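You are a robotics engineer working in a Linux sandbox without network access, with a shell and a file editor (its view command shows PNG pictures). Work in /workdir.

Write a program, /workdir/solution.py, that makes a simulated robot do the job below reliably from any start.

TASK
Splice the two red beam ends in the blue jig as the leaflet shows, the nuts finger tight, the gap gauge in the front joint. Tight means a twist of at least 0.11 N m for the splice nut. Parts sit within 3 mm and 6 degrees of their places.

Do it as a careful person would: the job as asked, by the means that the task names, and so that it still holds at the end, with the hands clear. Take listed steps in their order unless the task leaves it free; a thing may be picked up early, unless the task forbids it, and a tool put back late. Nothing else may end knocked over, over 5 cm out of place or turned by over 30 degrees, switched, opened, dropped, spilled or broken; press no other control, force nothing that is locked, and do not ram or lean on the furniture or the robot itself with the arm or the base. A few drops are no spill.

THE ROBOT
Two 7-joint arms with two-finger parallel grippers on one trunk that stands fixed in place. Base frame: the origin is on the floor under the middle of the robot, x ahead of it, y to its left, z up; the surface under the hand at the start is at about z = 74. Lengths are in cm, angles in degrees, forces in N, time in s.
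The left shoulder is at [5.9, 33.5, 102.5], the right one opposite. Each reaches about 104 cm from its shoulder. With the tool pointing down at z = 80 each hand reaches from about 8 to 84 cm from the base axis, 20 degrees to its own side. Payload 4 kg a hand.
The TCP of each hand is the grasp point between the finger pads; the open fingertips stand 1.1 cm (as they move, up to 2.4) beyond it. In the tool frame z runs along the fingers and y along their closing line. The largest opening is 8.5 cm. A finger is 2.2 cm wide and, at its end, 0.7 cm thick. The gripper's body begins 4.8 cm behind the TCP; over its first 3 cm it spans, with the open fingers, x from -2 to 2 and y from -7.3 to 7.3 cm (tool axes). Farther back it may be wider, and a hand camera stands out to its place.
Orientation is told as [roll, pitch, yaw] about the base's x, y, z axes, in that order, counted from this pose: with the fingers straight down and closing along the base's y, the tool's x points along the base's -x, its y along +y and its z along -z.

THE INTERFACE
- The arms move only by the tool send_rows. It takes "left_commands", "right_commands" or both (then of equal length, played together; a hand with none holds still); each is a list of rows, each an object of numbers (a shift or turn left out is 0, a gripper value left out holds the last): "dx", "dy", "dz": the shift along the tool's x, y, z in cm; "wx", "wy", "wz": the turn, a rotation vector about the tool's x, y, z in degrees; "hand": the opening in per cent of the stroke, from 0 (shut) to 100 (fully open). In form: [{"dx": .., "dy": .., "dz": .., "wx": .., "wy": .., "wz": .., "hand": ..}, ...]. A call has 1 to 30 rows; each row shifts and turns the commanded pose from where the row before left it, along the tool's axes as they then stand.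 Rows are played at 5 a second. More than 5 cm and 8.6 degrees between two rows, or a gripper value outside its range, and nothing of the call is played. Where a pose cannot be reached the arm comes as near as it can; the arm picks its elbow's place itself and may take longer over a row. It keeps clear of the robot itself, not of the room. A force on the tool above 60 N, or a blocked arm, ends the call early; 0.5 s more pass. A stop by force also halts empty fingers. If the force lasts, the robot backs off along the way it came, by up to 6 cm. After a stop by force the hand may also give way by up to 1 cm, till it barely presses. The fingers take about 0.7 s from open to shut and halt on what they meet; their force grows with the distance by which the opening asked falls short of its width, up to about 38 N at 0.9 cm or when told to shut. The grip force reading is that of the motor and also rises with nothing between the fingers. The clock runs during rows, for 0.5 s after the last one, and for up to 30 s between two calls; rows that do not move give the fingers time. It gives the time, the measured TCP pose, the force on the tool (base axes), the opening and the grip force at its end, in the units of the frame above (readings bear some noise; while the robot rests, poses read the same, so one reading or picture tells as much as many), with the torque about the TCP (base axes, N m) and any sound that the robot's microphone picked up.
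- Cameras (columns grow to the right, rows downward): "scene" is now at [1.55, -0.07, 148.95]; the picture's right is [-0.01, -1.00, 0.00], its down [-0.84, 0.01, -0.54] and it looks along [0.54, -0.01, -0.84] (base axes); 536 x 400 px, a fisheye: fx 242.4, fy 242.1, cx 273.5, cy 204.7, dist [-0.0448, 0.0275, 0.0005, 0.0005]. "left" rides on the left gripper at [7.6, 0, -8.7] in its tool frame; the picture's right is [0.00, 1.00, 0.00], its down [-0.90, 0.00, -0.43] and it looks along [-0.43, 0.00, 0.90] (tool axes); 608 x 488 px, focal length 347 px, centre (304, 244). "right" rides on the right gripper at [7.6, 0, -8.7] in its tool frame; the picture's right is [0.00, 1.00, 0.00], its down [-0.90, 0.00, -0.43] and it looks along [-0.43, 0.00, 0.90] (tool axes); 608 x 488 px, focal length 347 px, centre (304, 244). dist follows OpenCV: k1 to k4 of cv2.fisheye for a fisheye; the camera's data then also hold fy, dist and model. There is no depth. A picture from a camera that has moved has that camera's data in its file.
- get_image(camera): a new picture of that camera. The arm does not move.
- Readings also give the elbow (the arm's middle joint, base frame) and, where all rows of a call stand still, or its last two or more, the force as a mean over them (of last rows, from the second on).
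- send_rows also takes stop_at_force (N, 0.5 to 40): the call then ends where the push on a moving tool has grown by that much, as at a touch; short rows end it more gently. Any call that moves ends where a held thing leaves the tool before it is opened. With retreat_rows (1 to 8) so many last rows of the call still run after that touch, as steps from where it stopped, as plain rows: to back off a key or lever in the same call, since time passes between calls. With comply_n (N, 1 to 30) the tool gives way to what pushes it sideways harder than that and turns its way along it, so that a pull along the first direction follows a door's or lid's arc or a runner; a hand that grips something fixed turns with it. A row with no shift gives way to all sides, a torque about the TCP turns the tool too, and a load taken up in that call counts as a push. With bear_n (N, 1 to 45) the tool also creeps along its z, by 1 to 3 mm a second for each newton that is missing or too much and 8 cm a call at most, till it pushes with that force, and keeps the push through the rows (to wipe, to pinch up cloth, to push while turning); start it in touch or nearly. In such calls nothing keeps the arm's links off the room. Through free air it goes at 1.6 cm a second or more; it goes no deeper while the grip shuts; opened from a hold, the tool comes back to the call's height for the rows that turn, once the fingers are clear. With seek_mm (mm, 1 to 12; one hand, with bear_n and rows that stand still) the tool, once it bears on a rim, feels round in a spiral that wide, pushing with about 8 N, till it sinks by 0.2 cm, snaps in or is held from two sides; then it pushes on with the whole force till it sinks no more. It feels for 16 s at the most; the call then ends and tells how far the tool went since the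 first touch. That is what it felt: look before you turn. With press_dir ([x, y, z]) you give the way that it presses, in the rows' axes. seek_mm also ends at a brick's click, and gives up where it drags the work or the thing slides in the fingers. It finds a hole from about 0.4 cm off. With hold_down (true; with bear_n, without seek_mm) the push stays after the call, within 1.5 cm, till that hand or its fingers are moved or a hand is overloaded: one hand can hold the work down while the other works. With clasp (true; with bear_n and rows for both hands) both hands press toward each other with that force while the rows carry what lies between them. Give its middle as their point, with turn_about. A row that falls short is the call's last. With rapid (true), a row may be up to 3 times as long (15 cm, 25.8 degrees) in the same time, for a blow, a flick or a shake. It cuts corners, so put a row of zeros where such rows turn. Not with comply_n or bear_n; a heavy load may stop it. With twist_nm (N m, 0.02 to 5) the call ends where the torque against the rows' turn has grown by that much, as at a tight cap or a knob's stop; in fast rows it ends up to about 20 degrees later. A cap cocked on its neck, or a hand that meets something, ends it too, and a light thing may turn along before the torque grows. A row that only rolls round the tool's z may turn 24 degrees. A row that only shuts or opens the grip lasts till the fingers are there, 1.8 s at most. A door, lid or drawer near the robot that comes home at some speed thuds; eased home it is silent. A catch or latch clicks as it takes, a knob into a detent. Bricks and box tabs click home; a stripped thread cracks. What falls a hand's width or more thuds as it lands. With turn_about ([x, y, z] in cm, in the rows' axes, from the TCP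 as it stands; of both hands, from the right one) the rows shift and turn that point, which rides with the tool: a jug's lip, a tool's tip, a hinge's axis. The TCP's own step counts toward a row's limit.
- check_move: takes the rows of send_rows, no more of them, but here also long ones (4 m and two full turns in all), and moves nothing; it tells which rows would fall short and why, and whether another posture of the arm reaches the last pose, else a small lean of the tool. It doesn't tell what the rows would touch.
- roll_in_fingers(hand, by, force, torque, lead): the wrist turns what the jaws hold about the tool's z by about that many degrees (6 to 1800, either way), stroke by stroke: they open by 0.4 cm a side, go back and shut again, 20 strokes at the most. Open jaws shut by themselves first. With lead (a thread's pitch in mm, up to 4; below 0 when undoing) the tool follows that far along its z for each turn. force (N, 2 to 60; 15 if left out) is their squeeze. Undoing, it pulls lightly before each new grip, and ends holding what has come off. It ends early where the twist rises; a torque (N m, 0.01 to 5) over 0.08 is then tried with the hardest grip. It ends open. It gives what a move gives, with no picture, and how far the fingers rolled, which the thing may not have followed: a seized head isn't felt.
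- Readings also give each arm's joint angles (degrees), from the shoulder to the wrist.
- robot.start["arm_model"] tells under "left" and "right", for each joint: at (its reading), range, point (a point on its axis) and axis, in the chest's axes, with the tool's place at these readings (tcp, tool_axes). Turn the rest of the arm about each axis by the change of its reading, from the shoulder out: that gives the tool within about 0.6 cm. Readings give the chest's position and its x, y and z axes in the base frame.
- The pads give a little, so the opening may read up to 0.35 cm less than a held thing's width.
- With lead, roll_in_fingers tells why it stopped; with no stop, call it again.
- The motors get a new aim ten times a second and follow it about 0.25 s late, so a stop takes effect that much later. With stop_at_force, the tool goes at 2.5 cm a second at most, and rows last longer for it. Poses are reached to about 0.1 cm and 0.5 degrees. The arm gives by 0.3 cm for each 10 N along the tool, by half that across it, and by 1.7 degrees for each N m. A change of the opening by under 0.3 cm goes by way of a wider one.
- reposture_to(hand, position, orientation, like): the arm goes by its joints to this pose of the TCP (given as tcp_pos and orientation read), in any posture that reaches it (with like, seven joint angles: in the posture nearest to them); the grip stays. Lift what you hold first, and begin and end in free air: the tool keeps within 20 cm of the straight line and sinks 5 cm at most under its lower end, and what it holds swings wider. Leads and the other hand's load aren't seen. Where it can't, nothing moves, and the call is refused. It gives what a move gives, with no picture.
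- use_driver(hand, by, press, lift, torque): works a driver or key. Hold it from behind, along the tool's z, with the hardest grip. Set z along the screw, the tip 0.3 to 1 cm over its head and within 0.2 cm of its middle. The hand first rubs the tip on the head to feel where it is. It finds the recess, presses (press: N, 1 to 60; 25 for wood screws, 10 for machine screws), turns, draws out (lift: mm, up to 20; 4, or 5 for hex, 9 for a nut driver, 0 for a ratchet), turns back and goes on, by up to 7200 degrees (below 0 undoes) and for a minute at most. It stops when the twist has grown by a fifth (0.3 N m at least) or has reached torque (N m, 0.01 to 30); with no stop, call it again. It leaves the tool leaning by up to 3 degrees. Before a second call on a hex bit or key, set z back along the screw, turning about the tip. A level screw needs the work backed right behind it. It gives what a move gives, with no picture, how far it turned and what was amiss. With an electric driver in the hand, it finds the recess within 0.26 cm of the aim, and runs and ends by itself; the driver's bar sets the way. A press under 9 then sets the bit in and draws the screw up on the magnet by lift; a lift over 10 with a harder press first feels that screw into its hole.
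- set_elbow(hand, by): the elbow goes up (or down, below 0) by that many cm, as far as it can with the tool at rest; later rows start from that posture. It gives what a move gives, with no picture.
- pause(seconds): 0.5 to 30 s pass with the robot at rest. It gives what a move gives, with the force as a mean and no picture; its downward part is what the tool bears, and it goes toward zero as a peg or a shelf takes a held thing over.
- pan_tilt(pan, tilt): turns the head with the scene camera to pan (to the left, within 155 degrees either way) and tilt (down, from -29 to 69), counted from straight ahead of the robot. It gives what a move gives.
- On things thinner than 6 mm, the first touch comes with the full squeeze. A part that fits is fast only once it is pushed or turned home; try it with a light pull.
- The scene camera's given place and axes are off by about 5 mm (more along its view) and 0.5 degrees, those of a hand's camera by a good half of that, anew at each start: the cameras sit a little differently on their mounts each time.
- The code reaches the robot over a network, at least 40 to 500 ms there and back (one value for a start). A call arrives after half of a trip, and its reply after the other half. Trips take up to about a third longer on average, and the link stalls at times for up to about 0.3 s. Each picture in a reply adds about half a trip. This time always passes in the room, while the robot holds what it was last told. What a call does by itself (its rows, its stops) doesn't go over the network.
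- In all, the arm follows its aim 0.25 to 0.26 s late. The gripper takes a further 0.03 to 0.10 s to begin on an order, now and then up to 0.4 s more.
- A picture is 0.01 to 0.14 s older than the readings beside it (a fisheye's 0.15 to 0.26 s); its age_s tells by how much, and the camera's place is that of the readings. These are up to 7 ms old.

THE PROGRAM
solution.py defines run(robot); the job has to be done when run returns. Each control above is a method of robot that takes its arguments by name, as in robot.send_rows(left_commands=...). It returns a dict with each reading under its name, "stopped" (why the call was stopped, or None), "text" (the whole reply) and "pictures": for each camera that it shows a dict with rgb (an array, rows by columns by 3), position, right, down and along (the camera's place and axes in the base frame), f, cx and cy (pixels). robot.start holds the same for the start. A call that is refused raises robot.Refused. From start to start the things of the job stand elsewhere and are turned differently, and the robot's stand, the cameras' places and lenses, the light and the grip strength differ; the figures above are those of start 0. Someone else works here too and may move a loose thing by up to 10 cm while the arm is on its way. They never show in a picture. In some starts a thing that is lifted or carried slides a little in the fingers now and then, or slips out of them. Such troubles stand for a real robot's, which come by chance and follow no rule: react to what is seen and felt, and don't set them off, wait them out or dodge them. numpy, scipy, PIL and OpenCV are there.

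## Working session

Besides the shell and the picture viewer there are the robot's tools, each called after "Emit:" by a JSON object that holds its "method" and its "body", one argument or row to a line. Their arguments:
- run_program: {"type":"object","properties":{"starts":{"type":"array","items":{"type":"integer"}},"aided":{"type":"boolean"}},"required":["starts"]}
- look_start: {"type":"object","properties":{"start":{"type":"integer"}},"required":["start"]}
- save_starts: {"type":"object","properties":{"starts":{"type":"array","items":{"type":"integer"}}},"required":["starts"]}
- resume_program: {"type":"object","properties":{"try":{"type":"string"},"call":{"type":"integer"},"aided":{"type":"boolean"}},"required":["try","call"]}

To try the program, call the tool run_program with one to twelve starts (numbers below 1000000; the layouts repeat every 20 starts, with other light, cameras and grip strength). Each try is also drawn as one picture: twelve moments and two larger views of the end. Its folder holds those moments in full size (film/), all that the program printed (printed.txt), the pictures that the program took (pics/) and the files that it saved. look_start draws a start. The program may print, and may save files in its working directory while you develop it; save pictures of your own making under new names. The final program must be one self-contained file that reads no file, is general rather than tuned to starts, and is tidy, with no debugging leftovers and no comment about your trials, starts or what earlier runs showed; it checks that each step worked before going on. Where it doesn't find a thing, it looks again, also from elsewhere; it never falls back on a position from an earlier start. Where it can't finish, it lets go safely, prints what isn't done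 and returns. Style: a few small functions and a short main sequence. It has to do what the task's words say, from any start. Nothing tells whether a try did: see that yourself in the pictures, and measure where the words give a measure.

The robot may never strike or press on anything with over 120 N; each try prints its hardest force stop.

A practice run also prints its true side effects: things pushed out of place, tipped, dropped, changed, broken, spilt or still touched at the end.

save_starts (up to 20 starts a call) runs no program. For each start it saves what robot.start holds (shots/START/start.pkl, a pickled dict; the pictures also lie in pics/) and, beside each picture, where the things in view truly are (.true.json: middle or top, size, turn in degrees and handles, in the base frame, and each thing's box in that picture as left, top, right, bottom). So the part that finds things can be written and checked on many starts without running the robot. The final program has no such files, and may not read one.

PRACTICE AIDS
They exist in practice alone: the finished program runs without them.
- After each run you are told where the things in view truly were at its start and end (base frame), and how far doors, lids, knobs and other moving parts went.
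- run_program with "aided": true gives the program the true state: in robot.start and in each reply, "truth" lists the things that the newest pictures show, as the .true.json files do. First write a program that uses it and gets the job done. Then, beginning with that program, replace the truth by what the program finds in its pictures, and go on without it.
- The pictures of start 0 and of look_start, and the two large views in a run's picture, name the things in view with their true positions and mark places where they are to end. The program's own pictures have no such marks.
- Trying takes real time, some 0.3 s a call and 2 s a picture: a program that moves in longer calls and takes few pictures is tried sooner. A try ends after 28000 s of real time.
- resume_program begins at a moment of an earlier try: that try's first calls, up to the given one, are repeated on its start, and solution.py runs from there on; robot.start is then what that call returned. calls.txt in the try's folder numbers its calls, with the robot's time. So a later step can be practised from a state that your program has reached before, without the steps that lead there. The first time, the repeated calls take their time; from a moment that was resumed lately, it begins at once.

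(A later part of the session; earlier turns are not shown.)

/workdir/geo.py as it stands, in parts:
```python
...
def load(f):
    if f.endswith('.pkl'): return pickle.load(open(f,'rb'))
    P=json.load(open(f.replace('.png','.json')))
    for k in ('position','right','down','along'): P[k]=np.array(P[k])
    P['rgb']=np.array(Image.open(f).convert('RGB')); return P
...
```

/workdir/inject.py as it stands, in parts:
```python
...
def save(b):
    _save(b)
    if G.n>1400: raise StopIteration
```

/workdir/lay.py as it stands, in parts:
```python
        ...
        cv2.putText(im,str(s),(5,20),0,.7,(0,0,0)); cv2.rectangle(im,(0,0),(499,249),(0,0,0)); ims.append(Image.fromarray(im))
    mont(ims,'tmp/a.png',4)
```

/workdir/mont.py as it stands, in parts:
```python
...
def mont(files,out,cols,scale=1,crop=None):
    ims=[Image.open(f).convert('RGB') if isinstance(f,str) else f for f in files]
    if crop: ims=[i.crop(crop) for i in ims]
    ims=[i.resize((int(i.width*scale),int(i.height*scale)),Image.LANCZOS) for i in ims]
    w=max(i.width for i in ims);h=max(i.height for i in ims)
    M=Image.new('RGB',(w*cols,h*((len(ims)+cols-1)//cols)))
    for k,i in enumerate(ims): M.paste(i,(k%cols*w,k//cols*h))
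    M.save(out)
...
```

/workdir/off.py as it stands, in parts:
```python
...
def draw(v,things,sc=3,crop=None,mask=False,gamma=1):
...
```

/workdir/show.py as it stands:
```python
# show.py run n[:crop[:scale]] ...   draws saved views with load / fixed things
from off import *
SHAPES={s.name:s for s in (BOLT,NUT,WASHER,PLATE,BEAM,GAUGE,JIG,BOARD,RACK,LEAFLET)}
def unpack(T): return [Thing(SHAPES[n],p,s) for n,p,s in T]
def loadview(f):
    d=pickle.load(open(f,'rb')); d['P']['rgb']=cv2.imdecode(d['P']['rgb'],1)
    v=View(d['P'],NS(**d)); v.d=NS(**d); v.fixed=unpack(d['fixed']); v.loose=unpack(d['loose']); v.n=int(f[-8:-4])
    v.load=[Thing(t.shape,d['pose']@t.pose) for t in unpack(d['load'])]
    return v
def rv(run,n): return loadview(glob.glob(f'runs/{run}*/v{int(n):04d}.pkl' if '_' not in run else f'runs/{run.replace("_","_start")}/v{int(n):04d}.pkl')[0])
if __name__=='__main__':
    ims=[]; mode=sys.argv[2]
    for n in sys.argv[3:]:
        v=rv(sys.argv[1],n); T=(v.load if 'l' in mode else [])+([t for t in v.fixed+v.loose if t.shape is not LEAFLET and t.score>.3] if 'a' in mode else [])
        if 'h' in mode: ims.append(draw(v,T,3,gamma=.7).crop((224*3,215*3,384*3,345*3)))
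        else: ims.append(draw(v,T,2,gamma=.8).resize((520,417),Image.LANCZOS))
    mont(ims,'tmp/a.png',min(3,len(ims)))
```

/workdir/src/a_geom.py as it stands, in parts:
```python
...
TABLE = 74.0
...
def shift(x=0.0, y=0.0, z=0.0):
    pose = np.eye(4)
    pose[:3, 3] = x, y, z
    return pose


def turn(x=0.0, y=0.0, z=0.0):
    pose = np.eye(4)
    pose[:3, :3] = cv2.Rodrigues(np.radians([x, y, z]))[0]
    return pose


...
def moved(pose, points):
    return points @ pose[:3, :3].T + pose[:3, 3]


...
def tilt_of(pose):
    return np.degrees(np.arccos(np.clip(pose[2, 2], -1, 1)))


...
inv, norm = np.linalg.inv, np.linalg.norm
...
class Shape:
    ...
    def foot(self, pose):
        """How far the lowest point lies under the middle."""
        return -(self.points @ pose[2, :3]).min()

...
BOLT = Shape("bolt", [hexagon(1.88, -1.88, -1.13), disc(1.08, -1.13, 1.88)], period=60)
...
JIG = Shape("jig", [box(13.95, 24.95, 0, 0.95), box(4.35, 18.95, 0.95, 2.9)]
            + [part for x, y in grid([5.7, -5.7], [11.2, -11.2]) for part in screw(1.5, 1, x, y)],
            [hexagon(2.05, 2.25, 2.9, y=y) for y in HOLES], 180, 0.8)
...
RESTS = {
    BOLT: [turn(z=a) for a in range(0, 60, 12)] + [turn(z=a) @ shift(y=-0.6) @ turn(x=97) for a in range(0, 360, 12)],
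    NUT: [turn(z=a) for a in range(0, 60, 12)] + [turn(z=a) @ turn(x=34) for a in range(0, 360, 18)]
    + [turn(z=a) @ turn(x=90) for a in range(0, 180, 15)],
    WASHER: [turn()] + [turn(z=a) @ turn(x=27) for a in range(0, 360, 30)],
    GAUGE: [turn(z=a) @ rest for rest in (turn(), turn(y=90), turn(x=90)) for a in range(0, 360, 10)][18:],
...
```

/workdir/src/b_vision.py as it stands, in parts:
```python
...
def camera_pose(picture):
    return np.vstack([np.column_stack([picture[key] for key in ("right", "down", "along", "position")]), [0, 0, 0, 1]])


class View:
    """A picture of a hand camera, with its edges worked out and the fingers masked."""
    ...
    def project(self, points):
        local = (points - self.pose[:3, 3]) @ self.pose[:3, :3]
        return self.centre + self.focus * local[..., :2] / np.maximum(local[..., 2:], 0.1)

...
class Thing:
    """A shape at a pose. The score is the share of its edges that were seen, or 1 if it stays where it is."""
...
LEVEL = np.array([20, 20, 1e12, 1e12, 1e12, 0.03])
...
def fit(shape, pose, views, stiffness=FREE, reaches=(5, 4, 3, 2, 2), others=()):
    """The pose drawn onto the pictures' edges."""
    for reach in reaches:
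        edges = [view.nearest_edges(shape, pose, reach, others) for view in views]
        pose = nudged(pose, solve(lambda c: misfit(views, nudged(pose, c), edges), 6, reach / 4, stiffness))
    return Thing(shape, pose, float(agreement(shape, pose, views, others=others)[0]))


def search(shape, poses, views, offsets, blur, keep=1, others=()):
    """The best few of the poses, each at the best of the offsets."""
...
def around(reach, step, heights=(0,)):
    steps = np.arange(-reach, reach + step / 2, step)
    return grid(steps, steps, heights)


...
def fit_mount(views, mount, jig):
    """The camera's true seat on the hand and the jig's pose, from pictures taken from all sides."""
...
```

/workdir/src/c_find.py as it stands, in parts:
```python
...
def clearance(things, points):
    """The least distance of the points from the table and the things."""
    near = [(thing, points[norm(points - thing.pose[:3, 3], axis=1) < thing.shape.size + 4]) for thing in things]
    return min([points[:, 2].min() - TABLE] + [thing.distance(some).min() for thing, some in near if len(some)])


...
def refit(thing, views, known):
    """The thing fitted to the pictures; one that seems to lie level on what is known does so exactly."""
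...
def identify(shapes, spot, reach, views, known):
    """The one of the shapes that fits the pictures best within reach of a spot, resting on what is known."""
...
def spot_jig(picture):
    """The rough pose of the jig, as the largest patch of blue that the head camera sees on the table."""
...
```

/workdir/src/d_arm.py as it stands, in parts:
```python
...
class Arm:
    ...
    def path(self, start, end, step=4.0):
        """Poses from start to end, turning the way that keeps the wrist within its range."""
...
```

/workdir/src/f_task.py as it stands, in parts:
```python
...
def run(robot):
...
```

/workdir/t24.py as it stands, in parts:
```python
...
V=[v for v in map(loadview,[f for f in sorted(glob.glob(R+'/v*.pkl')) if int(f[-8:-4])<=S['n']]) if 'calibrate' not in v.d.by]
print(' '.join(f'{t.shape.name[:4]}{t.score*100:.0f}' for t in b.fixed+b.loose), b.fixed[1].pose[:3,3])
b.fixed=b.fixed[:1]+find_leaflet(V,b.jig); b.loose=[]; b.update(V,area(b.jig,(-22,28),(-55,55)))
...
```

Emit:
{"method": "run_program", "body": {
  "starts": [60,61,62,63,64,67,68,72,73,74,75,76]
}}

```text
start 60: the program ran to its end; ended at 2441 s after 898 calls; force stops 0; side effects: none; picture: runs/023_start60/film.png
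truly, at the start (base frame, cm): splice bolt middle [56.4, -4.1, 76.9], turned 151.0 degrees; splice washer middle [55.8, -22.2, 74.9], turned -76.0 degrees; splice bolt middle [41.8, -22.8, 75.9], turned 109.0 degrees; splice washer middle [48.7, -26.0, 75.7], turned -90.0 degrees; splice bolt middle [74.1, -26.6, 75.9], turned 39.0 degrees; splice washer middle [55.2, -29.8, 74.9], turned -60.0 degrees; splice bolt middle [56.9, -9.9, 76.9], turned 75.0 degrees; splice washer middle [48.7, -36.0, 75.7], turned -90.0 degrees; cover plate middle [44.0, 27.0, 76.3], turned -90.0 degrees; beam end middle [71.0, 39.1, 76.7], turned -65.0 degrees; cover plate middle [53.0, 27.0, 76.3], turned -90.0 degrees; beam end middle [68.8, 21.5, 76.7], turned -113.0 degrees; gap gauge middle [43.9, -11.6, 75.4], turned -155.0 degrees; splice nut middle [54.7, -16.4, 75.0], turned 159.0 degrees; splice nut middle [60.1, -30.0, 75.3], turned -98.0 degrees; splice nut middle [59.7, -35.5, 75.3], turned -68.0 degrees
truly, at the end (base frame, cm): splice bolt middle [60.0, 2.4, 78.1], turned 85.0 degrees; splice bolt middle [60.0, -2.5, 78.1], turned 85.0 degrees; splice bolt middle [60.0, -7.1, 78.1], turned 86.0 degrees; splice bolt middle [60.0, 7.0, 78.1], turned 145.0 degrees; cover plate middle [60.0, 0.0, 77.3], turned -90.0 degrees; beam end middle [60.1, 4.7, 77.8], turned 90.0 degrees; cover plate middle [60.0, -0.1, 78.3], turned 90.0 degrees; beam end middle [60.0, -4.7, 77.8], turned 90.0 degrees; gap gauge middle [55.3, 0.0, 80.5], turned -90.0 degrees; splice nut middle [60.0, -7.1, 79.3], turned 13.0 degrees
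Mishap: the nut slipped out of the fingers.
The splice is complete.

start 61: the program ran to its end; ended at 1409 s after 969 calls; force stops 0; side effects: none; picture: runs/023_start61/film.png
truly, at the start (base frame, cm): splice bolt middle [36.3, 6.9, 75.9], turned -129.0 degrees; splice washer middle [45.3, -26.0, 75.5], turned -90.0 degrees; splice bolt middle [67.9, -5.2, 75.9], turned 47.0 degrees; splice washer middle [50.0, -25.3, 74.9], turned -78.0 degrees; splice bolt middle [59.3, -26.5, 76.7], turned 49.0 degrees; splice washer middle [49.1, -38.1, 74.9], turned -74.0 degrees; splice bolt middle [63.5, -25.0, 75.9], turned 89.0 degrees; splice washer middle [43.7, -41.0, 75.7], turned -90.0 degrees; cover plate middle [39.0, 22.0, 76.3], turned -90.0 degrees; beam end middle [68.3, 33.2, 76.7], turned 163.0 degrees; cover plate middle [48.0, 22.0, 76.3], turned -90.0 degrees; beam end middle [61.9, 11.2, 76.7], turned 59.0 degrees; gap gauge middle [37.8, -10.7, 75.4], turned -64.0 degrees; splice nut middle [54.4, -26.2, 75.3], turned -100.0 degrees; splice nut middle [49.7, -29.7, 75.3], turned -65.0 degrees; splice nut middle [53.5, -38.0, 75.3], turned -67.0 degrees
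truly, at the end (base frame, cm): beam end middle [55.1, -0.2, 77.8], turned 90.0 degrees; cover plate middle [55.1, -5.0, 78.3], turned 90.0 degrees; beam end middle [55.1, -9.8, 77.8], turned -90.0 degrees; gap gauge middle [37.8, -10.7, 75.4], turned -64.0 degrees; splice nut middle [53.5, -38.0, 75.3], turned -67.0 degrees; splice nut middle [49.8, -52.0, 74.5], turned -41.0 degrees
Mishap: the washer slipped out of the fingers.
Mishap: the fingers missed the washer.
Mishap: the washer slipped out of the fingers.
Mishap: the washer slipped out of the fingers.
Mishap: the washer slipped out of the fingers.
No washer is to be seen.
Not fitted: 1 x washer, 4 x nut, 1 x gap gauge

start 62: the program ran to its end; ended at 2160 s after 822 calls; force stops 0; side effects: none; picture: runs/023_start62/film.png
truly, at the start (base frame, cm): splice bolt middle [44.7, -3.2, 75.9], turned -160.0 degrees; splice washer middle [48.7, -16.0, 75.7], turned -90.0 degrees; splice bolt middle [59.0, -25.0, 76.7], turned -169.0 degrees; splice washer middle [48.7, -21.0, 75.7], turned -90.0 degrees; splice bolt middle [70.5, -13.2, 75.9], turned -83.0 degrees; splice washer middle [48.7, -26.0, 75.7], turned -90.0 degrees; splice bolt middle [49.6, -39.1, 75.9], turned 18.0 degrees; splice washer middle [48.2, -31.0, 75.7], turned -88.0 degrees; cover plate middle [44.0, 32.0, 76.3], turned -90.0 degrees; beam end middle [68.7, 37.6, 76.7], turned -169.0 degrees; cover plate middle [53.0, 32.0, 76.3], turned -90.0 degrees; beam end middle [66.8, 24.9, 76.7], turned -90.0 degrees; gap gauge middle [50.2, 17.4, 75.4], turned 89.0 degrees; splice nut middle [60.5, -15.2, 75.3], turned -162.0 degrees; splice nut middle [56.0, -19.4, 75.3], turned -100.0 degrees; splice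 nut middle [52.8, -23.6, 75.3], turned -61.0 degrees
truly, at the end (base frame, cm): splice bolt middle [60.0, 12.0, 78.1], turned -95.0 degrees; splice washer middle [60.0, -2.1, 78.7], turned 31.0 degrees; splice bolt middle [60.0, 7.4, 78.1], turned -155.0 degrees; splice washer middle [60.0, 2.5, 78.7], turned 45.0 degrees; splice bolt middle [60.0, -2.1, 78.1], turned -36.0 degrees; splice washer middle [60.0, 7.4, 78.7], turned 37.0 degrees; splice bolt middle [60.0, 2.5, 78.1], turned 25.0 degrees; splice washer middle [60.0, 12.0, 78.7], turned 78.0 degrees; beam end middle [60.0, 9.8, 77.8], turned -90.0 degrees; cover plate middle [60.0, 5.0, 78.3], turned 90.0 degrees; beam end middle [60.0, 0.2, 77.8], turned 90.0 degrees; gap gauge middle [55.3, 5.1, 80.5], turned 92.0 degrees; splice nut middle [60.0, -2.1, 79.3], turned -164.0 degrees; splice nut middle [60.0, 12.0, 79.3], turned -45.0 degrees; splice nut middle [60.0, 2.5, 79.3], turned -45.0 degrees; splice nut middle [60.0, 7.4, 79.3], turned -47.0 degrees
Mishap: the nut is no longer there.
The splice is complete.

start 63: the program ran to its end; ended at 2323 s after 909 calls; force stops 0; side effects: none; picture: runs/023_start63/film.png
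truly, at the start (base frame, cm): splice bolt middle [65.0, -5.6, 74.8], turned 84.0 degrees; splice washer middle [52.3, -21.7, 74.9], turned -88.0 degrees; splice bolt middle [66.0, -12.7, 75.9], turned 166.0 degrees; splice washer middle [45.4, -15.7, 75.5], turned -85.0 degrees; splice bolt middle [66.2, -27.0, 75.9], turned -176.0 degrees; splice washer middle [46.7, -26.2, 74.9], turned -99.0 degrees; splice bolt middle [70.1, -23.3, 75.9], turned -69.0 degrees; splice washer middle [43.7, -31.0, 75.7], turned -90.0 degrees; cover plate middle [39.0, 32.0, 76.3], turned -90.0 degrees; beam end middle [74.0, 36.5, 76.7], turned -108.0 degrees; cover plate middle [48.0, 32.0, 76.3], turned -90.0 degrees; beam end middle [63.1, 23.7, 76.7], turned -94.0 degrees; gap gauge middle [40.5, 0.1, 75.4], turned -92.0 degrees; splice nut middle [51.3, -11.5, 75.0], turned 62.0 degrees; splice nut middle [55.5, -17.2, 75.3], turned -73.0 degrees; splice nut middle [52.7, -29.7, 75.3], turned -86.0 degrees
truly, at the end (base frame, cm): splice bolt middle [55.0, -2.1, 78.1], turned -95.0 degrees; splice washer middle [55.0, 2.6, 78.7], turned -55.0 degrees; splice bolt middle [55.0, 7.4, 78.1], turned 145.0 degrees; splice washer middle [55.0, -2.1, 78.7], turned -124.0 degrees; splice bolt middle [55.0, 12.0, 78.1], turned -155.0 degrees; splice washer middle [55.1, 7.4, 78.7], turned 57.0 degrees; splice bolt middle [55.0, 2.5, 78.1], turned -34.0 degrees; splice washer middle [55.0, 12.0, 78.7], turned 49.0 degrees; beam end middle [55.0, 9.7, 77.8], turned 90.0 degrees; cover plate middle [55.0, 5.0, 78.3], turned 90.0 degrees; beam end middle [55.0, 0.2, 77.8], turned 90.0 degrees; gap gauge middle [50.3, 4.9, 80.5], turned -91.0 degrees; splice nut middle [55.0,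 -2.1, 79.3], turned 75.0 degrees; splice nut middle [55.0, 12.0, 79.3], turned -105.0 degrees; splice nut middle [55.0, 7.4, 79.3], turned -104.0 degrees; splice nut middle [55.0, 2.5, 79.3], turned 75.0 degrees
Mishap: the fingers missed the washer.
The splice is complete.

start 64: the program ran to its end; ended at 2136 s after 892 calls; force stops 0; side effects: none; picture: runs/023_start64/film.png
truly, at the start (base frame, cm): splice washer middle [38.7, -31.0, 75.7], turned -90.0 degrees; splice bolt middle [33.0, -13.6, 75.9], turned 46.0 degrees; splice washer middle [38.7, -36.0, 75.7], turned -90.0 degrees; splice bolt middle [38.7, -16.7, 74.8], turned 92.0 degrees; splice washer middle [44.3, -31.8, 74.9], turned -83.0 degrees; splice bolt middle [36.3, -22.8, 75.9], turned -72.0 degrees; splice washer middle [38.7, -46.1, 75.7], turned -93.0 degrees; cover plate middle [34.0, 17.0, 76.3], turned -90.0 degrees; beam end middle [49.6, 38.3, 76.7], turned 130.0 degrees; cover plate middle [43.0, 17.0, 76.3], turned -90.0 degrees; beam end middle [59.1, 10.9, 76.7], turned -87.0 degrees; gap gauge middle [50.6, 6.8, 75.4], turned -86.0 degrees; splice nut middle [48.3, -25.6, 74.5], turned 88.0 degrees; splice nut middle [50.5, -31.8, 75.3], turned 120.0 degrees; splice nut middle [46.6, -41.7, 75.3], turned -32.0 degrees; splice nut middle [43.2, -36.4, 75.3], turned -92.0 degrees
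truly, at the end (base frame, cm): splice bolt middle [50.0, -7.6, 78.1], turned 146.0 degrees; splice washer middle [50.0, -12.4, 78.7], turned 10.0 degrees; splice bolt middle [50.0, -12.5, 78.1], turned 25.0 degrees; splice washer middle [50.0, -7.6, 78.7], turned 49.0 degrees; splice bolt middle [50.0, -17.1, 78.1], turned 87.0 degrees; splice washer middle [50.0, -17.0, 78.7], turned -59.0 degrees; splice bolt middle [50.0, -3.0, 78.1], turned -95.0 degrees; splice washer middle [49.9, -2.9, 78.7], turned 29.0 degrees; beam end middle [50.1, -5.3, 77.8], turned 89.0 degrees; cover plate middle [50.0, -10.0, 78.3], turned 90.0 degrees; beam end middle [50.0, -14.8, 77.8], turned 90.0 degrees; gap gauge middle [45.3, -9.9, 80.5], turned -90.0 degrees; splice nut middle [50.0, -3.0, 79.3], turned 134.0 degrees; splice nut middle [50.0, -12.5, 79.3], turned 137.0 degrees; splice nut middle [50.0, -7.6, 79.3], turned -42.0 degrees; splice nut middle [50.0, -17.1, 79.3], turned -165.0 degrees
Mishap: the cover plate slipped out of the fingers.
The splice is complete.

start 67: the program ran to its end; ended at 2328 s after 958 calls; force stops 0; side effects: none; picture: runs/023_start67/film.png
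truly, at the start (base frame, cm): splice bolt middle [63.9, -52.1, 75.9], turned -93.0 degrees; splice washer middle [51.5, -25.9, 74.9], turned -84.0 degrees; splice bolt middle [42.3, -29.7, 75.9], turned 34.0 degrees; splice washer middle [48.7, -31.0, 75.7], turned -90.0 degrees; splice bolt middle [73.0, -24.7, 75.9], turned -76.0 degrees; splice washer middle [53.7, -39.2, 74.9], turned -107.0 degrees; splice bolt middle [41.7, -11.7, 75.9], turned -72.0 degrees; splice washer middle [48.7, -41.0, 75.7], turned -90.0 degrees; cover plate middle [44.0, 22.0, 76.3], turned -90.0 degrees; beam end middle [75.0, 27.6, 76.7], turned -10.0 degrees; cover plate middle [53.0, 22.0, 76.3], turned -90.0 degrees; beam end middle [69.5, 13.7, 76.7], turned -93.0 degrees; gap gauge middle [49.0, -9.0, 75.4], turned -75.0 degrees; splice nut middle [56.0, -22.7, 75.3], turned 86.0 degrees; splice nut middle [56.0, -29.4, 75.3], turned -47.0 degrees; splice nut middle [61.0, -35.0, 75.3], turned -52.0 degrees
truly, at the end (base frame, cm): splice bolt middle [60.0, -12.1, 78.1], turned -35.0 degrees; splice bolt middle [60.0, 2.1, 78.1], turned -35.0 degrees; splice bolt middle [60.0, -2.5, 78.1], turned -34.0 degrees; splice bolt middle [60.0, -7.4, 78.1], turned -95.0 degrees; cover plate middle [60.0, -5.0, 77.3], turned -90.0 degrees; beam end middle [60.0, -0.2, 77.8], turned -90.0 degrees; cover plate middle [60.0, -5.0, 78.3], turned 90.0 degrees; beam end middle [60.0, -9.8, 77.8], turned -90.0 degrees; gap gauge middle [55.2, -5.0, 80.5], turned 91.0 degrees; splice nut middle [60.0, -12.1, 79.3], turned 74.0 degrees
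Mishap: the bolt slipped out of the fingers.
Mishap: the bolt slipped out of the fingers.
Mishap: the cover plate slipped out of the fingers.
Mishap: the washer slipped out of the fingers.
The splice is complete.

start 68: the program ran to its end; ended at 2742 s after 1251 calls; force stops 0; side effects: none; picture: runs/023_start68/film.png
truly, at the start (base frame, cm): splice bolt middle [51.9, -17.1, 76.7], turned -21.0 degrees; splice washer middle [38.7, -21.0, 75.7], turned -90.0 degrees; splice bolt middle [31.5, -29.6, 74.8], turned -100.0 degrees; splice washer middle [38.7, -26.0, 75.7], turned -90.0 degrees; splice bolt middle [39.0, -4.8, 74.8], turned -85.0 degrees; splice washer middle [49.5, -36.1, 74.9], turned -113.0 degrees; splice bolt middle [50.6, -22.9, 76.7], turned -52.0 degrees; splice washer middle [49.1, -28.3, 74.9], turned -89.0 degrees; cover plate middle [34.0, 27.0, 76.3], turned -90.0 degrees; beam end middle [69.9, 36.3, 76.7], turned -82.0 degrees; cover plate middle [43.0, 27.0, 76.3], turned -90.0 degrees; beam end middle [54.6, 21.6, 76.7], turned -73.0 degrees; gap gauge middle [32.7, 13.2, 75.4], turned -92.0 degrees; splice nut middle [45.5, -21.5, 75.3], turned -109.0 degrees; splice nut middle [43.0, -26.7, 75.3], turned 128.0 degrees; splice nut middle [45.0, -31.9, 75.3], turned -78.0 degrees
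truly, at the end (base frame, cm): splice bolt middle [50.0, 2.4, 78.1], turned -36.0 degrees; splice washer middle [50.0, 2.5, 78.7], turned 45.0 degrees; splice bolt middle [50.0, -7.1, 78.1], turned 145.0 degrees; splice washer middle [50.0, 7.1, 78.7], turned 36.0 degrees; splice bolt middle [50.0, -2.5, 78.1], turned -155.0 degrees; splice washer middle [50.1, -2.5, 78.7], turned -146.0 degrees; splice bolt middle [50.0, 7.0, 78.1], turned -35.0 degrees; splice washer middle [50.0, -7.1, 78.7], turned -97.0 degrees; cover plate middle [50.1, -0.1, 78.3], turned 90.0 degrees; beam end middle [50.0, 4.7, 77.8], turned 90.0 degrees; beam end middle [50.0, -4.8, 77.8], turned -90.0 degrees; gap gauge middle [45.2, -0.1, 80.5], turned -90.0 degrees; splice nut middle [50.0, -7.1, 79.3], turned -109.0 degrees; splice nut middle [50.0, 2.4, 79.3], turned 72.0 degrees; splice nut middle [50.0, 7.0, 79.3], turned -104.0 degrees; splice nut middle [50.0, -2.5, 79.3], turned -46.0 degrees
Mishap: the bolt slipped out of the fingers.
Mishap: the beam end slipped out of the fingers.
Mishap: the beam end slipped out of the fingers.
Mishap: the washer slipped out of the fingers.
Mishap: the washer slipped out of the fingers.
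Mishap: the washer slipped out of the fingers.
Mishap: the nut slipped out of the fingers.
The splice is complete.

start 72: the program ran to its end; ended at 2844 s after 1007 calls; force stops 0; side effects: none; picture: runs/023_start72/film.png
truly, at the start (base frame, cm): splice bolt middle [56.7, -41.7, 75.9], turned -78.0 degrees; splice washer middle [53.7, -16.0, 75.7], turned -90.0 degrees; splice bolt middle [82.0, 0.7, 75.9], turned -97.0 degrees; splice washer middle [59.5, -14.8, 74.9], turned -90.0 degrees; splice bolt middle [53.2, 9.0, 75.9], turned -31.0 degrees; splice washer middle [53.7, -26.0, 75.7], turned -90.0 degrees; splice bolt middle [75.0, -9.2, 75.9], turned -115.0 degrees; splice washer middle [53.7, -31.0, 75.7], turned -90.0 degrees; cover plate middle [49.0, 32.0, 76.3], turned -90.0 degrees; beam end middle [69.3, 47.4, 76.7], turned -75.0 degrees; cover plate middle [58.0, 32.0, 76.3], turned -90.0 degrees; beam end middle [75.3, 29.5, 76.7], turned 86.0 degrees; gap gauge middle [48.5, 1.5, 75.4], turned -38.0 degrees; splice nut middle [65.8, -15.9, 75.3], turned 18.0 degrees; splice nut middle [58.6, -20.3, 75.3], turned -59.0 degrees; splice nut middle [64.2, -25.5, 75.3], turned -75.0 degrees
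truly, at the end (base frame, cm): splice bolt middle [65.0, 12.0, 78.1], turned 24.0 degrees; splice washer middle [65.0, 7.4, 78.7], turned -39.0 degrees; splice bolt middle [65.0, 2.5, 78.1], turned -155.0 degrees; splice washer middle [64.9, 2.6, 78.7], turned -28.0 degrees; splice bolt middle [65.0, -2.1, 78.1], turned -34.0 degrees; splice washer middle [65.0, 12.1, 78.7], turned 43.0 degrees; splice bolt middle [65.0, 7.4, 78.1], turned -96.0 degrees; splice washer middle [65.0, -2.1, 78.7], turned 33.0 degrees; beam end middle [65.0, 9.7, 77.8], turned -90.0 degrees; cover plate middle [65.0, 5.0, 78.3], turned 90.0 degrees; beam end middle [65.1, 0.2, 77.8], turned 90.0 degrees; gap gauge middle [60.3, 4.9, 80.5], turned -89.0 degrees; splice nut middle [65.0, 2.5, 79.3], turned 75.0 degrees; splice nut middle [65.0, 7.4, 79.3], turned 14.0 degrees; splice nut middle [65.0, -2.1, 79.3], turned -49.0 degrees; splice nut middle [65.0, 12.0, 79.3], turned 72.0 degrees
Mishap: the washer slipped out of the fingers.
The splice is complete.

start 73: the program ran to its end; ended at 666 s after 457 calls; force stops 0; side effects: none; picture: runs/023_start73/film.png
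truly, at the start (base frame, cm): splice washer middle [41.8, -16.0, 74.9], turned -88.0 degrees; splice bolt middle [63.0, -25.9, 75.9], turned 7.0 degrees; splice washer middle [43.3, -27.0, 74.9], turned -100.0 degrees; splice bolt middle [60.7, 1.1, 74.8], turned 95.0 degrees; splice washer middle [38.7, -26.0, 75.7], turned -90.0 degrees; splice bolt middle [59.3, -4.1, 75.9], turned -75.0 degrees; splice washer middle [38.7, -31.0, 75.7], turned -90.0 degrees; cover plate middle [34.0, 32.0, 76.3], turned -90.0 degrees; beam end middle [48.5, 50.6, 76.7], turned -28.0 degrees; cover plate middle [43.0, 32.0, 76.3], turned -90.0 degrees; beam end middle [55.9, 27.1, 76.7], turned -83.0 degrees; gap gauge middle [35.7, 3.6, 75.4], turned -54.0 degrees; splice nut middle [50.9, -19.9, 75.3], turned -75.0 degrees; splice nut middle [50.1, -26.4, 75.3], turned -111.0 degrees; splice nut middle [44.7, -20.7, 75.3], turned -54.0 degrees; splice nut middle [41.4, -35.6, 75.0], turned -31.0 degrees
truly, at the end (base frame, cm): splice bolt middle [36.4, 14.1, 74.8], turned -11.0 degrees; cover plate middle [34.0, 32.0, 76.3], turned -90.0 degrees; beam end middle [48.5, 50.6, 76.7], turned -28.0 degrees; cover plate middle [43.0, 32.0, 76.3], turned -90.0 degrees; beam end middle [55.9, 27.1, 76.7], turned -83.0 degrees; gap gauge middle [35.7, 3.6, 75.4], turned -54.0 degrees
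No bolt is to be seen.
Not fitted: 1 x bolt, 2 x cover plate, 2 x beam end, 4 x washer, 4 x nut, 1 x gap gauge

start 74: the program ran to its end; ended at 2066 s after 823 calls; force stops 0; side effects: none; picture: runs/023_start74/film.png
truly, at the start (base frame, cm): splice bolt middle [72.1, -12.3, 75.9], turned -102.0 degrees; splice washer middle [59.9, -26.3, 74.9], turned -95.0 degrees; splice bolt middle [56.2, 5.4, 76.9], turned -11.0 degrees; splice washer middle [53.6, -31.5, 74.9], turned -101.0 degrees; splice bolt middle [39.2, -11.5, 75.9], turned -102.0 degrees; splice washer middle [59.9, -35.0, 74.9], turned -86.0 degrees; splice bolt middle [75.3, -7.8, 75.9], turned 18.0 degrees; splice washer middle [48.7, -36.0, 75.7], turned -90.0 degrees; cover plate middle [44.0, 27.0, 76.3], turned -90.0 degrees; beam end middle [77.9, 32.0, 76.7], turned -104.0 degrees; cover plate middle [53.0, 27.0, 76.3], turned -90.0 degrees; beam end middle [67.8, 13.5, 76.7], turned -127.0 degrees; gap gauge middle [44.8, -6.9, 75.4], turned 160.0 degrees; splice nut middle [54.6, -16.3, 74.9], turned 141.0 degrees; splice nut middle [53.8, -22.6, 75.3], turned -94.0 degrees; splice nut middle [59.8, -21.3, 75.3], turned -35.0 degrees
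truly, at the end (base frame, cm): splice bolt middle [60.0, 2.5, 78.1], turned -94.0 degrees; splice bolt middle [60.0, -7.1, 78.1], turned -95.0 degrees; splice bolt middle [60.0, 7.0, 78.1], turned -95.0 degrees; splice bolt middle [60.0, -2.4, 78.1], turned 25.0 degrees; cover plate middle [60.1, -0.1, 77.3], turned -90.0 degrees; beam end middle [60.0, 4.8, 77.8], turned 89.0 degrees; cover plate middle [60.0, 0.0, 78.3], turned 90.0 degrees; beam end middle [60.0, -4.7, 77.8], turned -91.0 degrees; gap gauge middle [55.3, 0.1, 80.5], turned -90.0 degrees; splice nut middle [60.0, -7.1, 79.3], turned 135.0 degrees
The splice is complete.

start 75: the program ran to its end; ended at 2208 s after 947 calls; force stops 0; side effects: none; picture: runs/023_start75/film.png
truly, at the start (base frame, cm): splice washer middle [54.8, -31.2, 75.7], turned -99.0 degrees; splice bolt middle [76.1, -18.6, 75.9], turned -177.0 degrees; splice washer middle [60.6, -39.6, 74.9], turned -98.0 degrees; splice bolt middle [46.7, -39.3, 75.9], turned -21.0 degrees; splice washer middle [58.7, -47.2, 74.9], turned -89.0 degrees; splice bolt middle [73.2, -27.6, 75.9], turned -19.0 degrees; splice washer middle [53.7, -46.0, 75.7], turned -90.0 degrees; cover plate middle [49.0, 17.0, 76.3], turned -90.0 degrees; beam end middle [79.9, 25.1, 76.7], turned -23.0 degrees; cover plate middle [58.2, 17.0, 76.3], turned -89.0 degrees; beam end middle [72.3, 10.8, 76.7], turned -72.0 degrees; gap gauge middle [53.9, -8.0, 75.4], turned 30.0 degrees; splice nut middle [65.0, -32.7, 75.3], turned -125.0 degrees; splice nut middle [60.3, -35.1, 75.3], turned 19.0 degrees; splice nut middle [65.3, -40.8, 75.3], turned 15.0 degrees; splice nut middle [60.0, -52.3, 74.5], turned 1.0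 degrees
truly, at the end (base frame, cm): beam end middle [65.0, -5.3, 77.8], turned -90.0 degrees; cover plate middle [65.1, -10.0, 78.3], turned -90.0 degrees; beam end middle [65.0, -14.8, 77.8], turned -90.0 degrees; gap gauge middle [60.3, -10.0, 80.5], turned -90.0 degrees
Mishap: the washer slipped out of the fingers.
Mishap: the washer slipped out of the fingers.
Mishap: the washer slipped out of the fingers.
Mishap: the washer slipped out of the fingers.
Mishap: the washer slipped out of the fingers.
The splice is complete.

start 76: the program ran to its end; ended at 2455 s after 1026 calls; force stops 0; side effects: none; picture: runs/023_start76/film.png
truly, at the start (base frame, cm): splice bolt middle [45.7, -37.2, 75.9], turned -64.0 degrees; splice washer middle [53.7, -16.0, 75.7], turned -90.0 degrees; splice bolt middle [50.2, 13.7, 75.9], turned 109.0 degrees; splice washer middle [54.6, -21.0, 75.7], turned -97.0 degrees; splice bolt middle [71.3, -1.2, 76.9], turned 79.0 degrees; splice washer middle [63.8, -21.8, 74.9], turned -56.0 degrees; splice bolt middle [44.6, -9.0, 75.9], turned -139.0 degrees; splice washer middle [53.7, -31.0, 75.7], turned -90.0 degrees; cover plate middle [50.6, 32.0, 76.3], turned -89.0 degrees; beam end middle [74.8, 42.1, 76.7], turned -114.0 degrees; cover plate middle [58.0, 32.0, 76.3], turned -90.0 degrees; beam end middle [74.1, 27.3, 76.7], turned -58.0 degrees; gap gauge middle [50.5, 5.8, 75.4], turned -26.0 degrees; splice nut middle [59.3, -2.8, 75.5], turned 172.0 degrees; splice nut middle [58.6, -15.4, 75.3], turned 127.0 degrees; splice nut middle [58.7, -23.6, 75.3], turned -105.0 degrees
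truly, at the end (base frame, cm): splice bolt middle [65.0, 12.0, 78.1], turned 25.0 degrees; splice washer middle [65.0, -2.0, 78.7], turned 23.0 degrees; splice bolt middle [65.0, 7.4, 78.1], turned 146.0 degrees; splice washer middle [64.9, 7.5, 78.7], turned 43.0 degrees; splice bolt middle [65.0, 2.5, 78.1], turned 85.0 degrees; splice washer middle [65.1, 12.0, 78.7], turned 23.0 degrees; splice bolt middle [65.0, -2.1, 78.1], turned -155.0 degrees; splice washer middle [65.0, 2.6, 78.7], turned 32.0 degrees; beam end middle [65.1, 9.8, 77.8], turned -90.0 degrees; cover plate middle [65.0, 4.9, 78.3], turned 90.0 degrees; beam end middle [65.0, 0.2, 77.8], turned -90.0 degrees; gap gauge middle [60.4, 4.9, 80.5], turned -90.0 degrees; splice nut middle [65.0, 12.0, 79.3], turned -105.0 degrees; splice nut middle [65.0, 2.5, 79.3], turned -164.0 degrees; splice nut middle [65.0, 7.4, 79.3], turned -44.0 degrees; splice nut middle [65.0, -2.1, 79.3], turned -45.0 degrees
Mishap: the washer slipped out of the fingers.
The splice is complete.
```

```bash
cd /workdir; ls runs/023_start73; ls runs/023_start73/pics | wc -l; ls runs/023_start73/pics | grep png | tr '\n' ' ' | cut -c1-400; cat runs/023_start73/pics/$(ls runs/023_start73/pics | grep json | tail -1) | tr -d ' \n' | cut -c1-700; df -h . | tail -1
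```

```text
calls.txt
film
film.png
pics
printed.txt
solution.py
254
000_left.png 000_right.png 000_scene.png 006_scene.png 010_left.png 013_left.png 017_left.png 020_left.png 024_left.png 027_left.png 034_right.png 037_right.png 041_right.png 044_right.png 048_right.png 051_right.png 055_right.png 058_right.png 062_right.png 065_right.png 069_right.png 072_right.png 076_right.png 079_right.png 086_left.png 089_left.png 093_left.png 096_left.png 100_left.png 103_le
{"position":[46.79,31.79,94.49],"right":[-0.1852,-0.9827,0.0022],"down":[-0.886,0.168,0.4323],"along":[-0.4252,0.0781,-0.9017],"f":346.6,"cx":304.0,"cy":244.0,"age_s":0.024}
/dev/vda        252G   11G   71G  14% /
```

View /workdir/runs/023_start73/film.png

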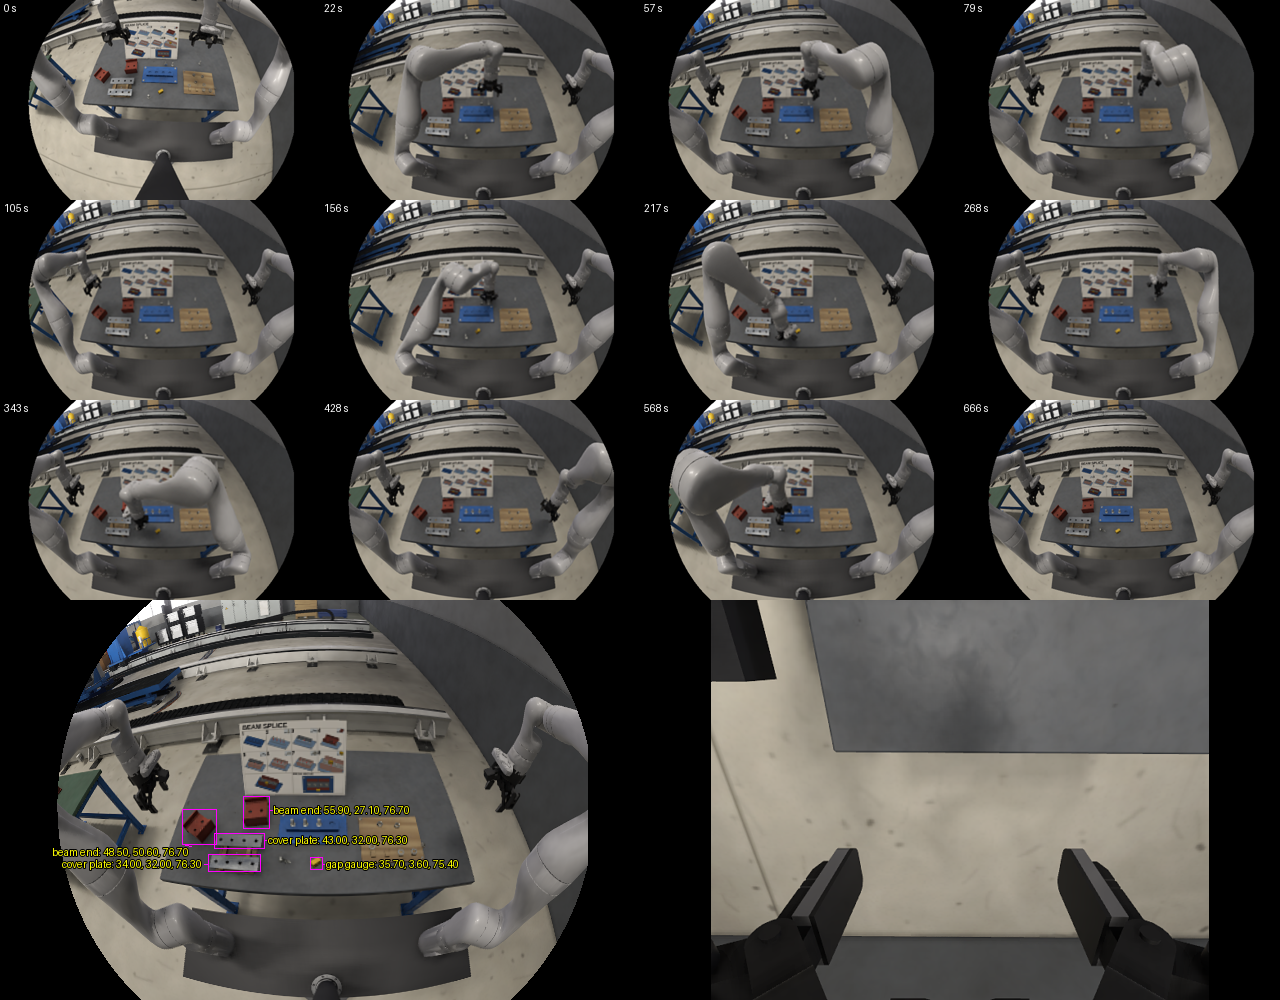

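View /workdir/runs/023_start61/film.png

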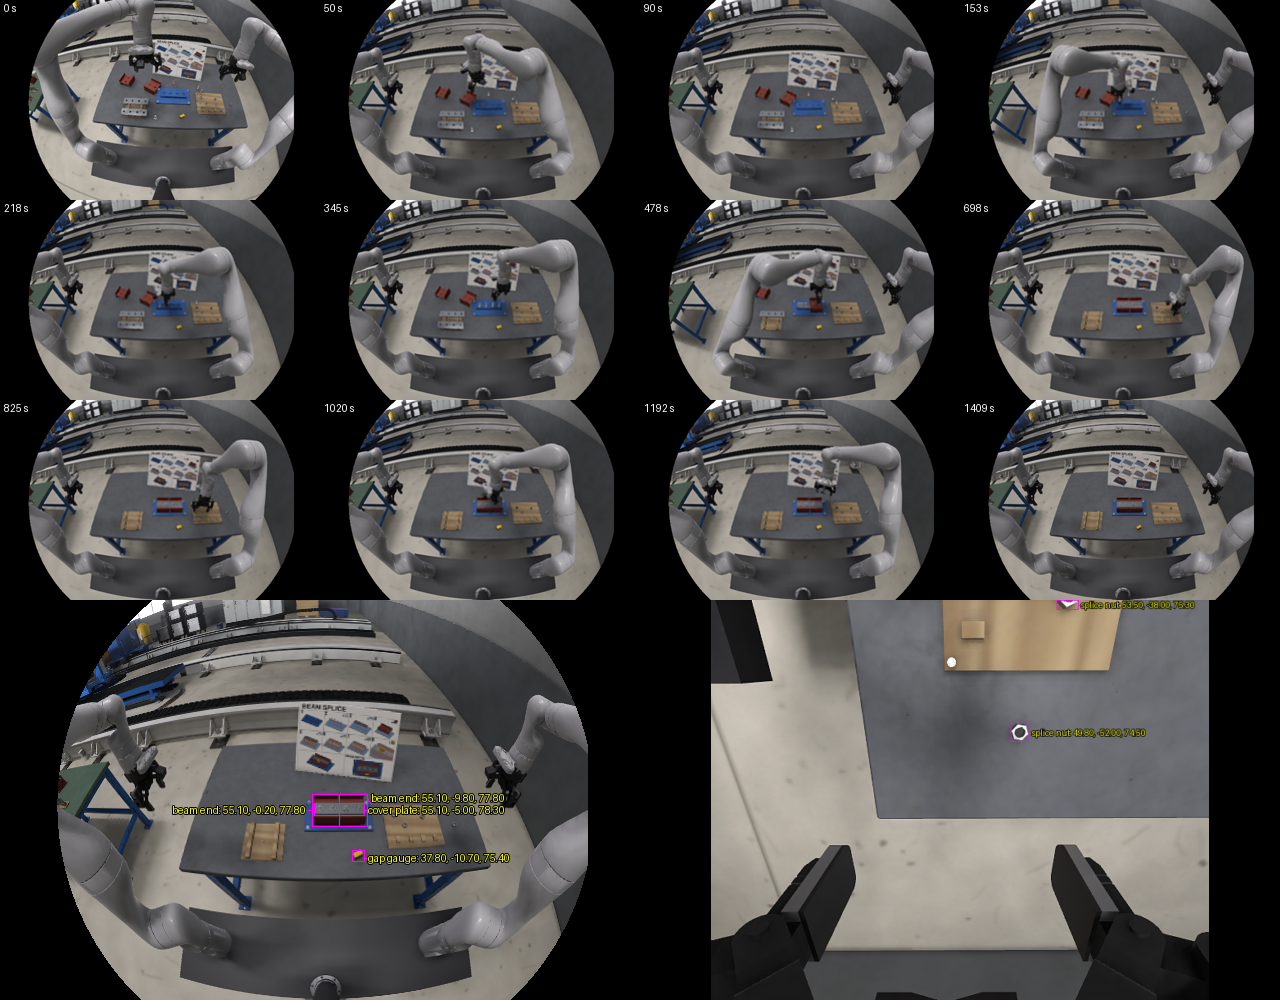

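```bash
cd /workdir && export OMP_NUM_THREADS=1 OPENBLAS_NUM_THREADS=1; cat > un.py <<'E'
# offline views from an unaided run's pics
from t14 import *
import json,os
M0=shift(7.6,0,-8.7)@turn(y=-25.5)@turn(z=90)
class U:
    def __init__(s,run):
        s.R='runs/'+run.replace('_','_start')+'/pics/'
        s.files={int(f.split('_')[0]):f[:-4] for f in os.listdir(s.R) if f.endswith('png') and 'scene' not in f and not f.startswith('000')}
        s.ns=sorted(s.files); c=f'tmp/un_{run}.pkl'
        if os.path.exists(c): s.M,s.jig=pickle.load(open(c,'rb')); return
        rough=spot_jig(s.pic(sorted(f[:-4] for f in os.listdir(s.R) if f.endswith('scene.png'))[1])); s.M=dict(left=M0,right=M0)
        for side,ns in (('left',s.ns[:6]),('right',s.ns[6:12])):
            views=[s.view(n) for n in ns if side in s.files[n]]
            guess = search(JIG, [rough @ turn(z=yaw) for yaw in range(-8, 9, 2)], views, around(5, 0.4), 3)[0]
            s.M[side], jig = fit_mount(views, M0, fit(JIG, guess, views, LEVEL, (8, 6, 5)).pose)
        s.jig=jig.pose; pickle.dump((s.M,s.jig),open(c,'wb'))
    def pic(s,f):
        P=json.load(open(s.R+f+'.json')); P['rgb']=np.array(Image.open(s.R+f+'.png').convert('RGB')); return P
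    def tool(s,n): return camera_pose(json.load(open(s.R+s.files[n]+'.json')))@inv(M0)
    def view(s,n):
        v=View(s.pic(s.files[n]),NS(pose=s.tool(n),mount=s.M[s.files[n].split('_')[1]],width=8.5)); v.n=n; return v
    def list(s,a=0,b=9999):
        print('; '.join(f"{n}{s.files[n].split('_')[1][0]} "+' '.join('%.0f'%x for x in s.tool(n)[:3,3]) for n in s.ns if a<=n<=b))
    def crops(s,ns,spot,things=(),r=50,sc=4,cols=4):
        ims=[]
        for n in ns:
            v=s.view(n); x,y=v.project(np.array(spot,float)); ims.append(draw(v,things,sc,gamma=.8).crop((int(x-r)*sc,int(y-r)*sc,int(x+r)*sc,int(y+r)*sc)))
        mont(ims,'tmp/a.png',cols)
def say(T): print(' | '.join(f'{t.shape.name[:4]}{t.score*100:.0f} '+' '.join('%.1f'%x for x in t.pose[:3,3])+f' t{tilt_of(t.pose):.0f}' for t in T))
E
python - <<'E'
from un import *
u=U('023_73'); print(u.jig[:3,3]); u.list(50,345)
u=U('023_61'); print(u.jig[:3,3]); u.list(390,830)
E
```

```text
[50.08  5.06 74.  ]
51r 46 -4 87; 55r 38 -1 93; 58r 38 -14 93; 62r 38 -27 93; 65r 38 -40 93; 69r 57 -40 93; 72r 57 -27 93; 76r 57 -14 93; 79r 57 -1 93; 86l 38 11 93; 89l 38 24 93; 93l 38 37 93; 96l 38 50 93; 100l 57 50 93; 103l 57 37 93; 106l 57 24 93; 110l 57 11 93; 114l 59 -4 87; 117l 59 -4 87; 121l 59 -4 87; 124l 59 -4 83; 136l 50 12 83; 151l 50 12 87; 155l 50 12 87; 158l 32 11 87; 161l 31 11 87; 165l 32 11 87; 168l 32 11 83; 178l 50 7 83; 193l 50 7 87; 196l 50 8 87; 202r 63 -26 87; 205r 63 -26 87; 208r 63 -26 87; 211r 63 -26 83; 220r 50 3 83; 232r 50 3 87; 236r 50 3 87; 239r 61 1 86; 242r 61 1 86; 245r 61 1 86; 249r 61 1 82; 259r 37 14 82; 271l 36 14 86; 274l 36 14 86; 277l 36 14 86; 280l 38 35 88; 283l 38 35 88; 287l 38 35 88; 290l 38 11 90; 293l 38 24 90; 296l 38 37 90; 299l 38 50 90; 302l 57 50 90; 305l 57 37 90; 309l 57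 24 90; 312l 57 11 90; 318r 38 -1 90; 321r 38 -14 90; 324r 38 -27 90; 328r 38 -40 90; 331r 57 -40 90; 334r 57 -27 90; 337r 57 -14 90; 340r 57 -1 90
[55.12 -4.99 74.  ]
391l 70 38 85; 404l 60 -0 86; 419l 55 -0 87; 422l 55 -0 87; 425l 48 22 87; 428l 48 22 87; 431l 48 22 87; 435l 48 22 83; 448l 55 -5 85; 460l 55 -5 87; 463l 55 -5 87; 468r 44 -41 87; 471r 44 -41 87; 474r 44 -41 87; 477r 44 -41 83; 490r 55 2 84; 507r 55 2 88; 510r 55 2 88; 513r 49 -38 86; 516r 49 -38 86; 519r 49 -38 86; 522r 49 -38 82; 536r 55 -3 85; 548r 55 -2 88; 551r 55 -2 88; 555r 50 -25 86; 558r 50 -25 86; 561r 50 -25 86; 564r 50 -25 82; 579r 50 -25 89; 582r 50 -25 89; 586r 50 -25 89; 589r 45 -26 87; 592r 45 -26 87; 595r 45 -26 86; 599r 47 -26 83; 610r 45 -26 89; 613r 45 -26 89; 616r 45 -26 89; 619r 49 -34 86; 622r 49 -34 86; 625r 49 -34 86; 629r 49 -34 82; 642r 48 -34 89; 645r 48 -34 89; 648r 49 -34 89; 651r 48 -34 86; 654r 48 -35 86; 657r 48 -34 86; 661r 48 -34 82; 672r 55 -7 85; 682r 55 -7 89; 685r 55 -8 89; 688r 55 -8 89; 691r 55 -7 88; 694r 55 -7 88; 698r 49 -25 86; 701r 49 -25 86; 704r 49 -25 86; 707r 49 -25 82; 719r 55 -7 85; 727r 55 -7 84; 739r 55 -8 89; 742r 55 -8 89; 745r 55 -8 89; 748r 55 -7 88; 751r 55 -8 88; 754r 57 -8 90; 757r 57 -8 90; 760r 57 -8 90; 763r 57 -8 86; 774r 55 -7 85; 781r 55 -8 84; 798r 55 -7 88; 801r 55 -8 87; 804r 44 -26 87; 807r 44 -26 87; 810r 44 -26 87; 813r 43 -11 90; 817r 43 -24 90; 820r 43 -37 90; 823r 43 -50 90; 826r 62 -50 90; 829r 62 -37 90
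```

```bash
cd /workdir && export OMP_NUM_THREADS=1 OPENBLAS_NUM_THREADS=1; python - <<'E'
from un import *
u=U('023_73'); u.crops([271,274,277,290],[36.4,14.1,74.8]); os.rename('tmp/a.png','tmp/b.png')
V=[u.view(n) for n in (271,274,277)]; K=[Thing(JIG,u.jig)]
say([identify([BOLT],np.array([36.4,14.1,75.5]),1.4,V,K)])
spot=np.array([36.4,14.1,75.5]); poses=[shift(spot[0], spot[1], TABLE + BOLT.foot(rest)) @ rest for rest in RESTS[BOLT]]
T=[refit(Thing(BOLT,p),V,K) for p in search(BOLT,poses,V,around(1.4,.2),1.3,6)]; say(T); print([round(clearance(K,moved(t.pose,BOLT.points)),2) for t in T])
u=U('023_61'); u.crops([727,739,742,754,757,781,798,801],[55.5,-7.5,78.7],r=95,sc=2)
a,b=Image.open('tmp/b.png'),Image.open('tmp/a.png'); c=Image.new('RGB',(1600,a.height+b.height)); c.paste(a); c.paste(b,(0,a.height)); c.save('tmp/a.png')
E
```

```text
bolt35 36.3 14.1 74.7 t95
bolt35 36.3 14.1 74.7 t95 | bolt15 36.3 13.6 74.4 t103 | bolt19 36.1 13.5 74.8 t91 | bolt13 36.5 14.8 75.9 t0 | bolt10 36.1 13.6 74.3 t99 | bolt18 36.6 14.1 74.6 t100
[np.float64(-0.09), np.float64(-0.59), np.float64(-0.16), np.float64(-0.0), np.float64(-0.53), np.float64(-0.22)]
```

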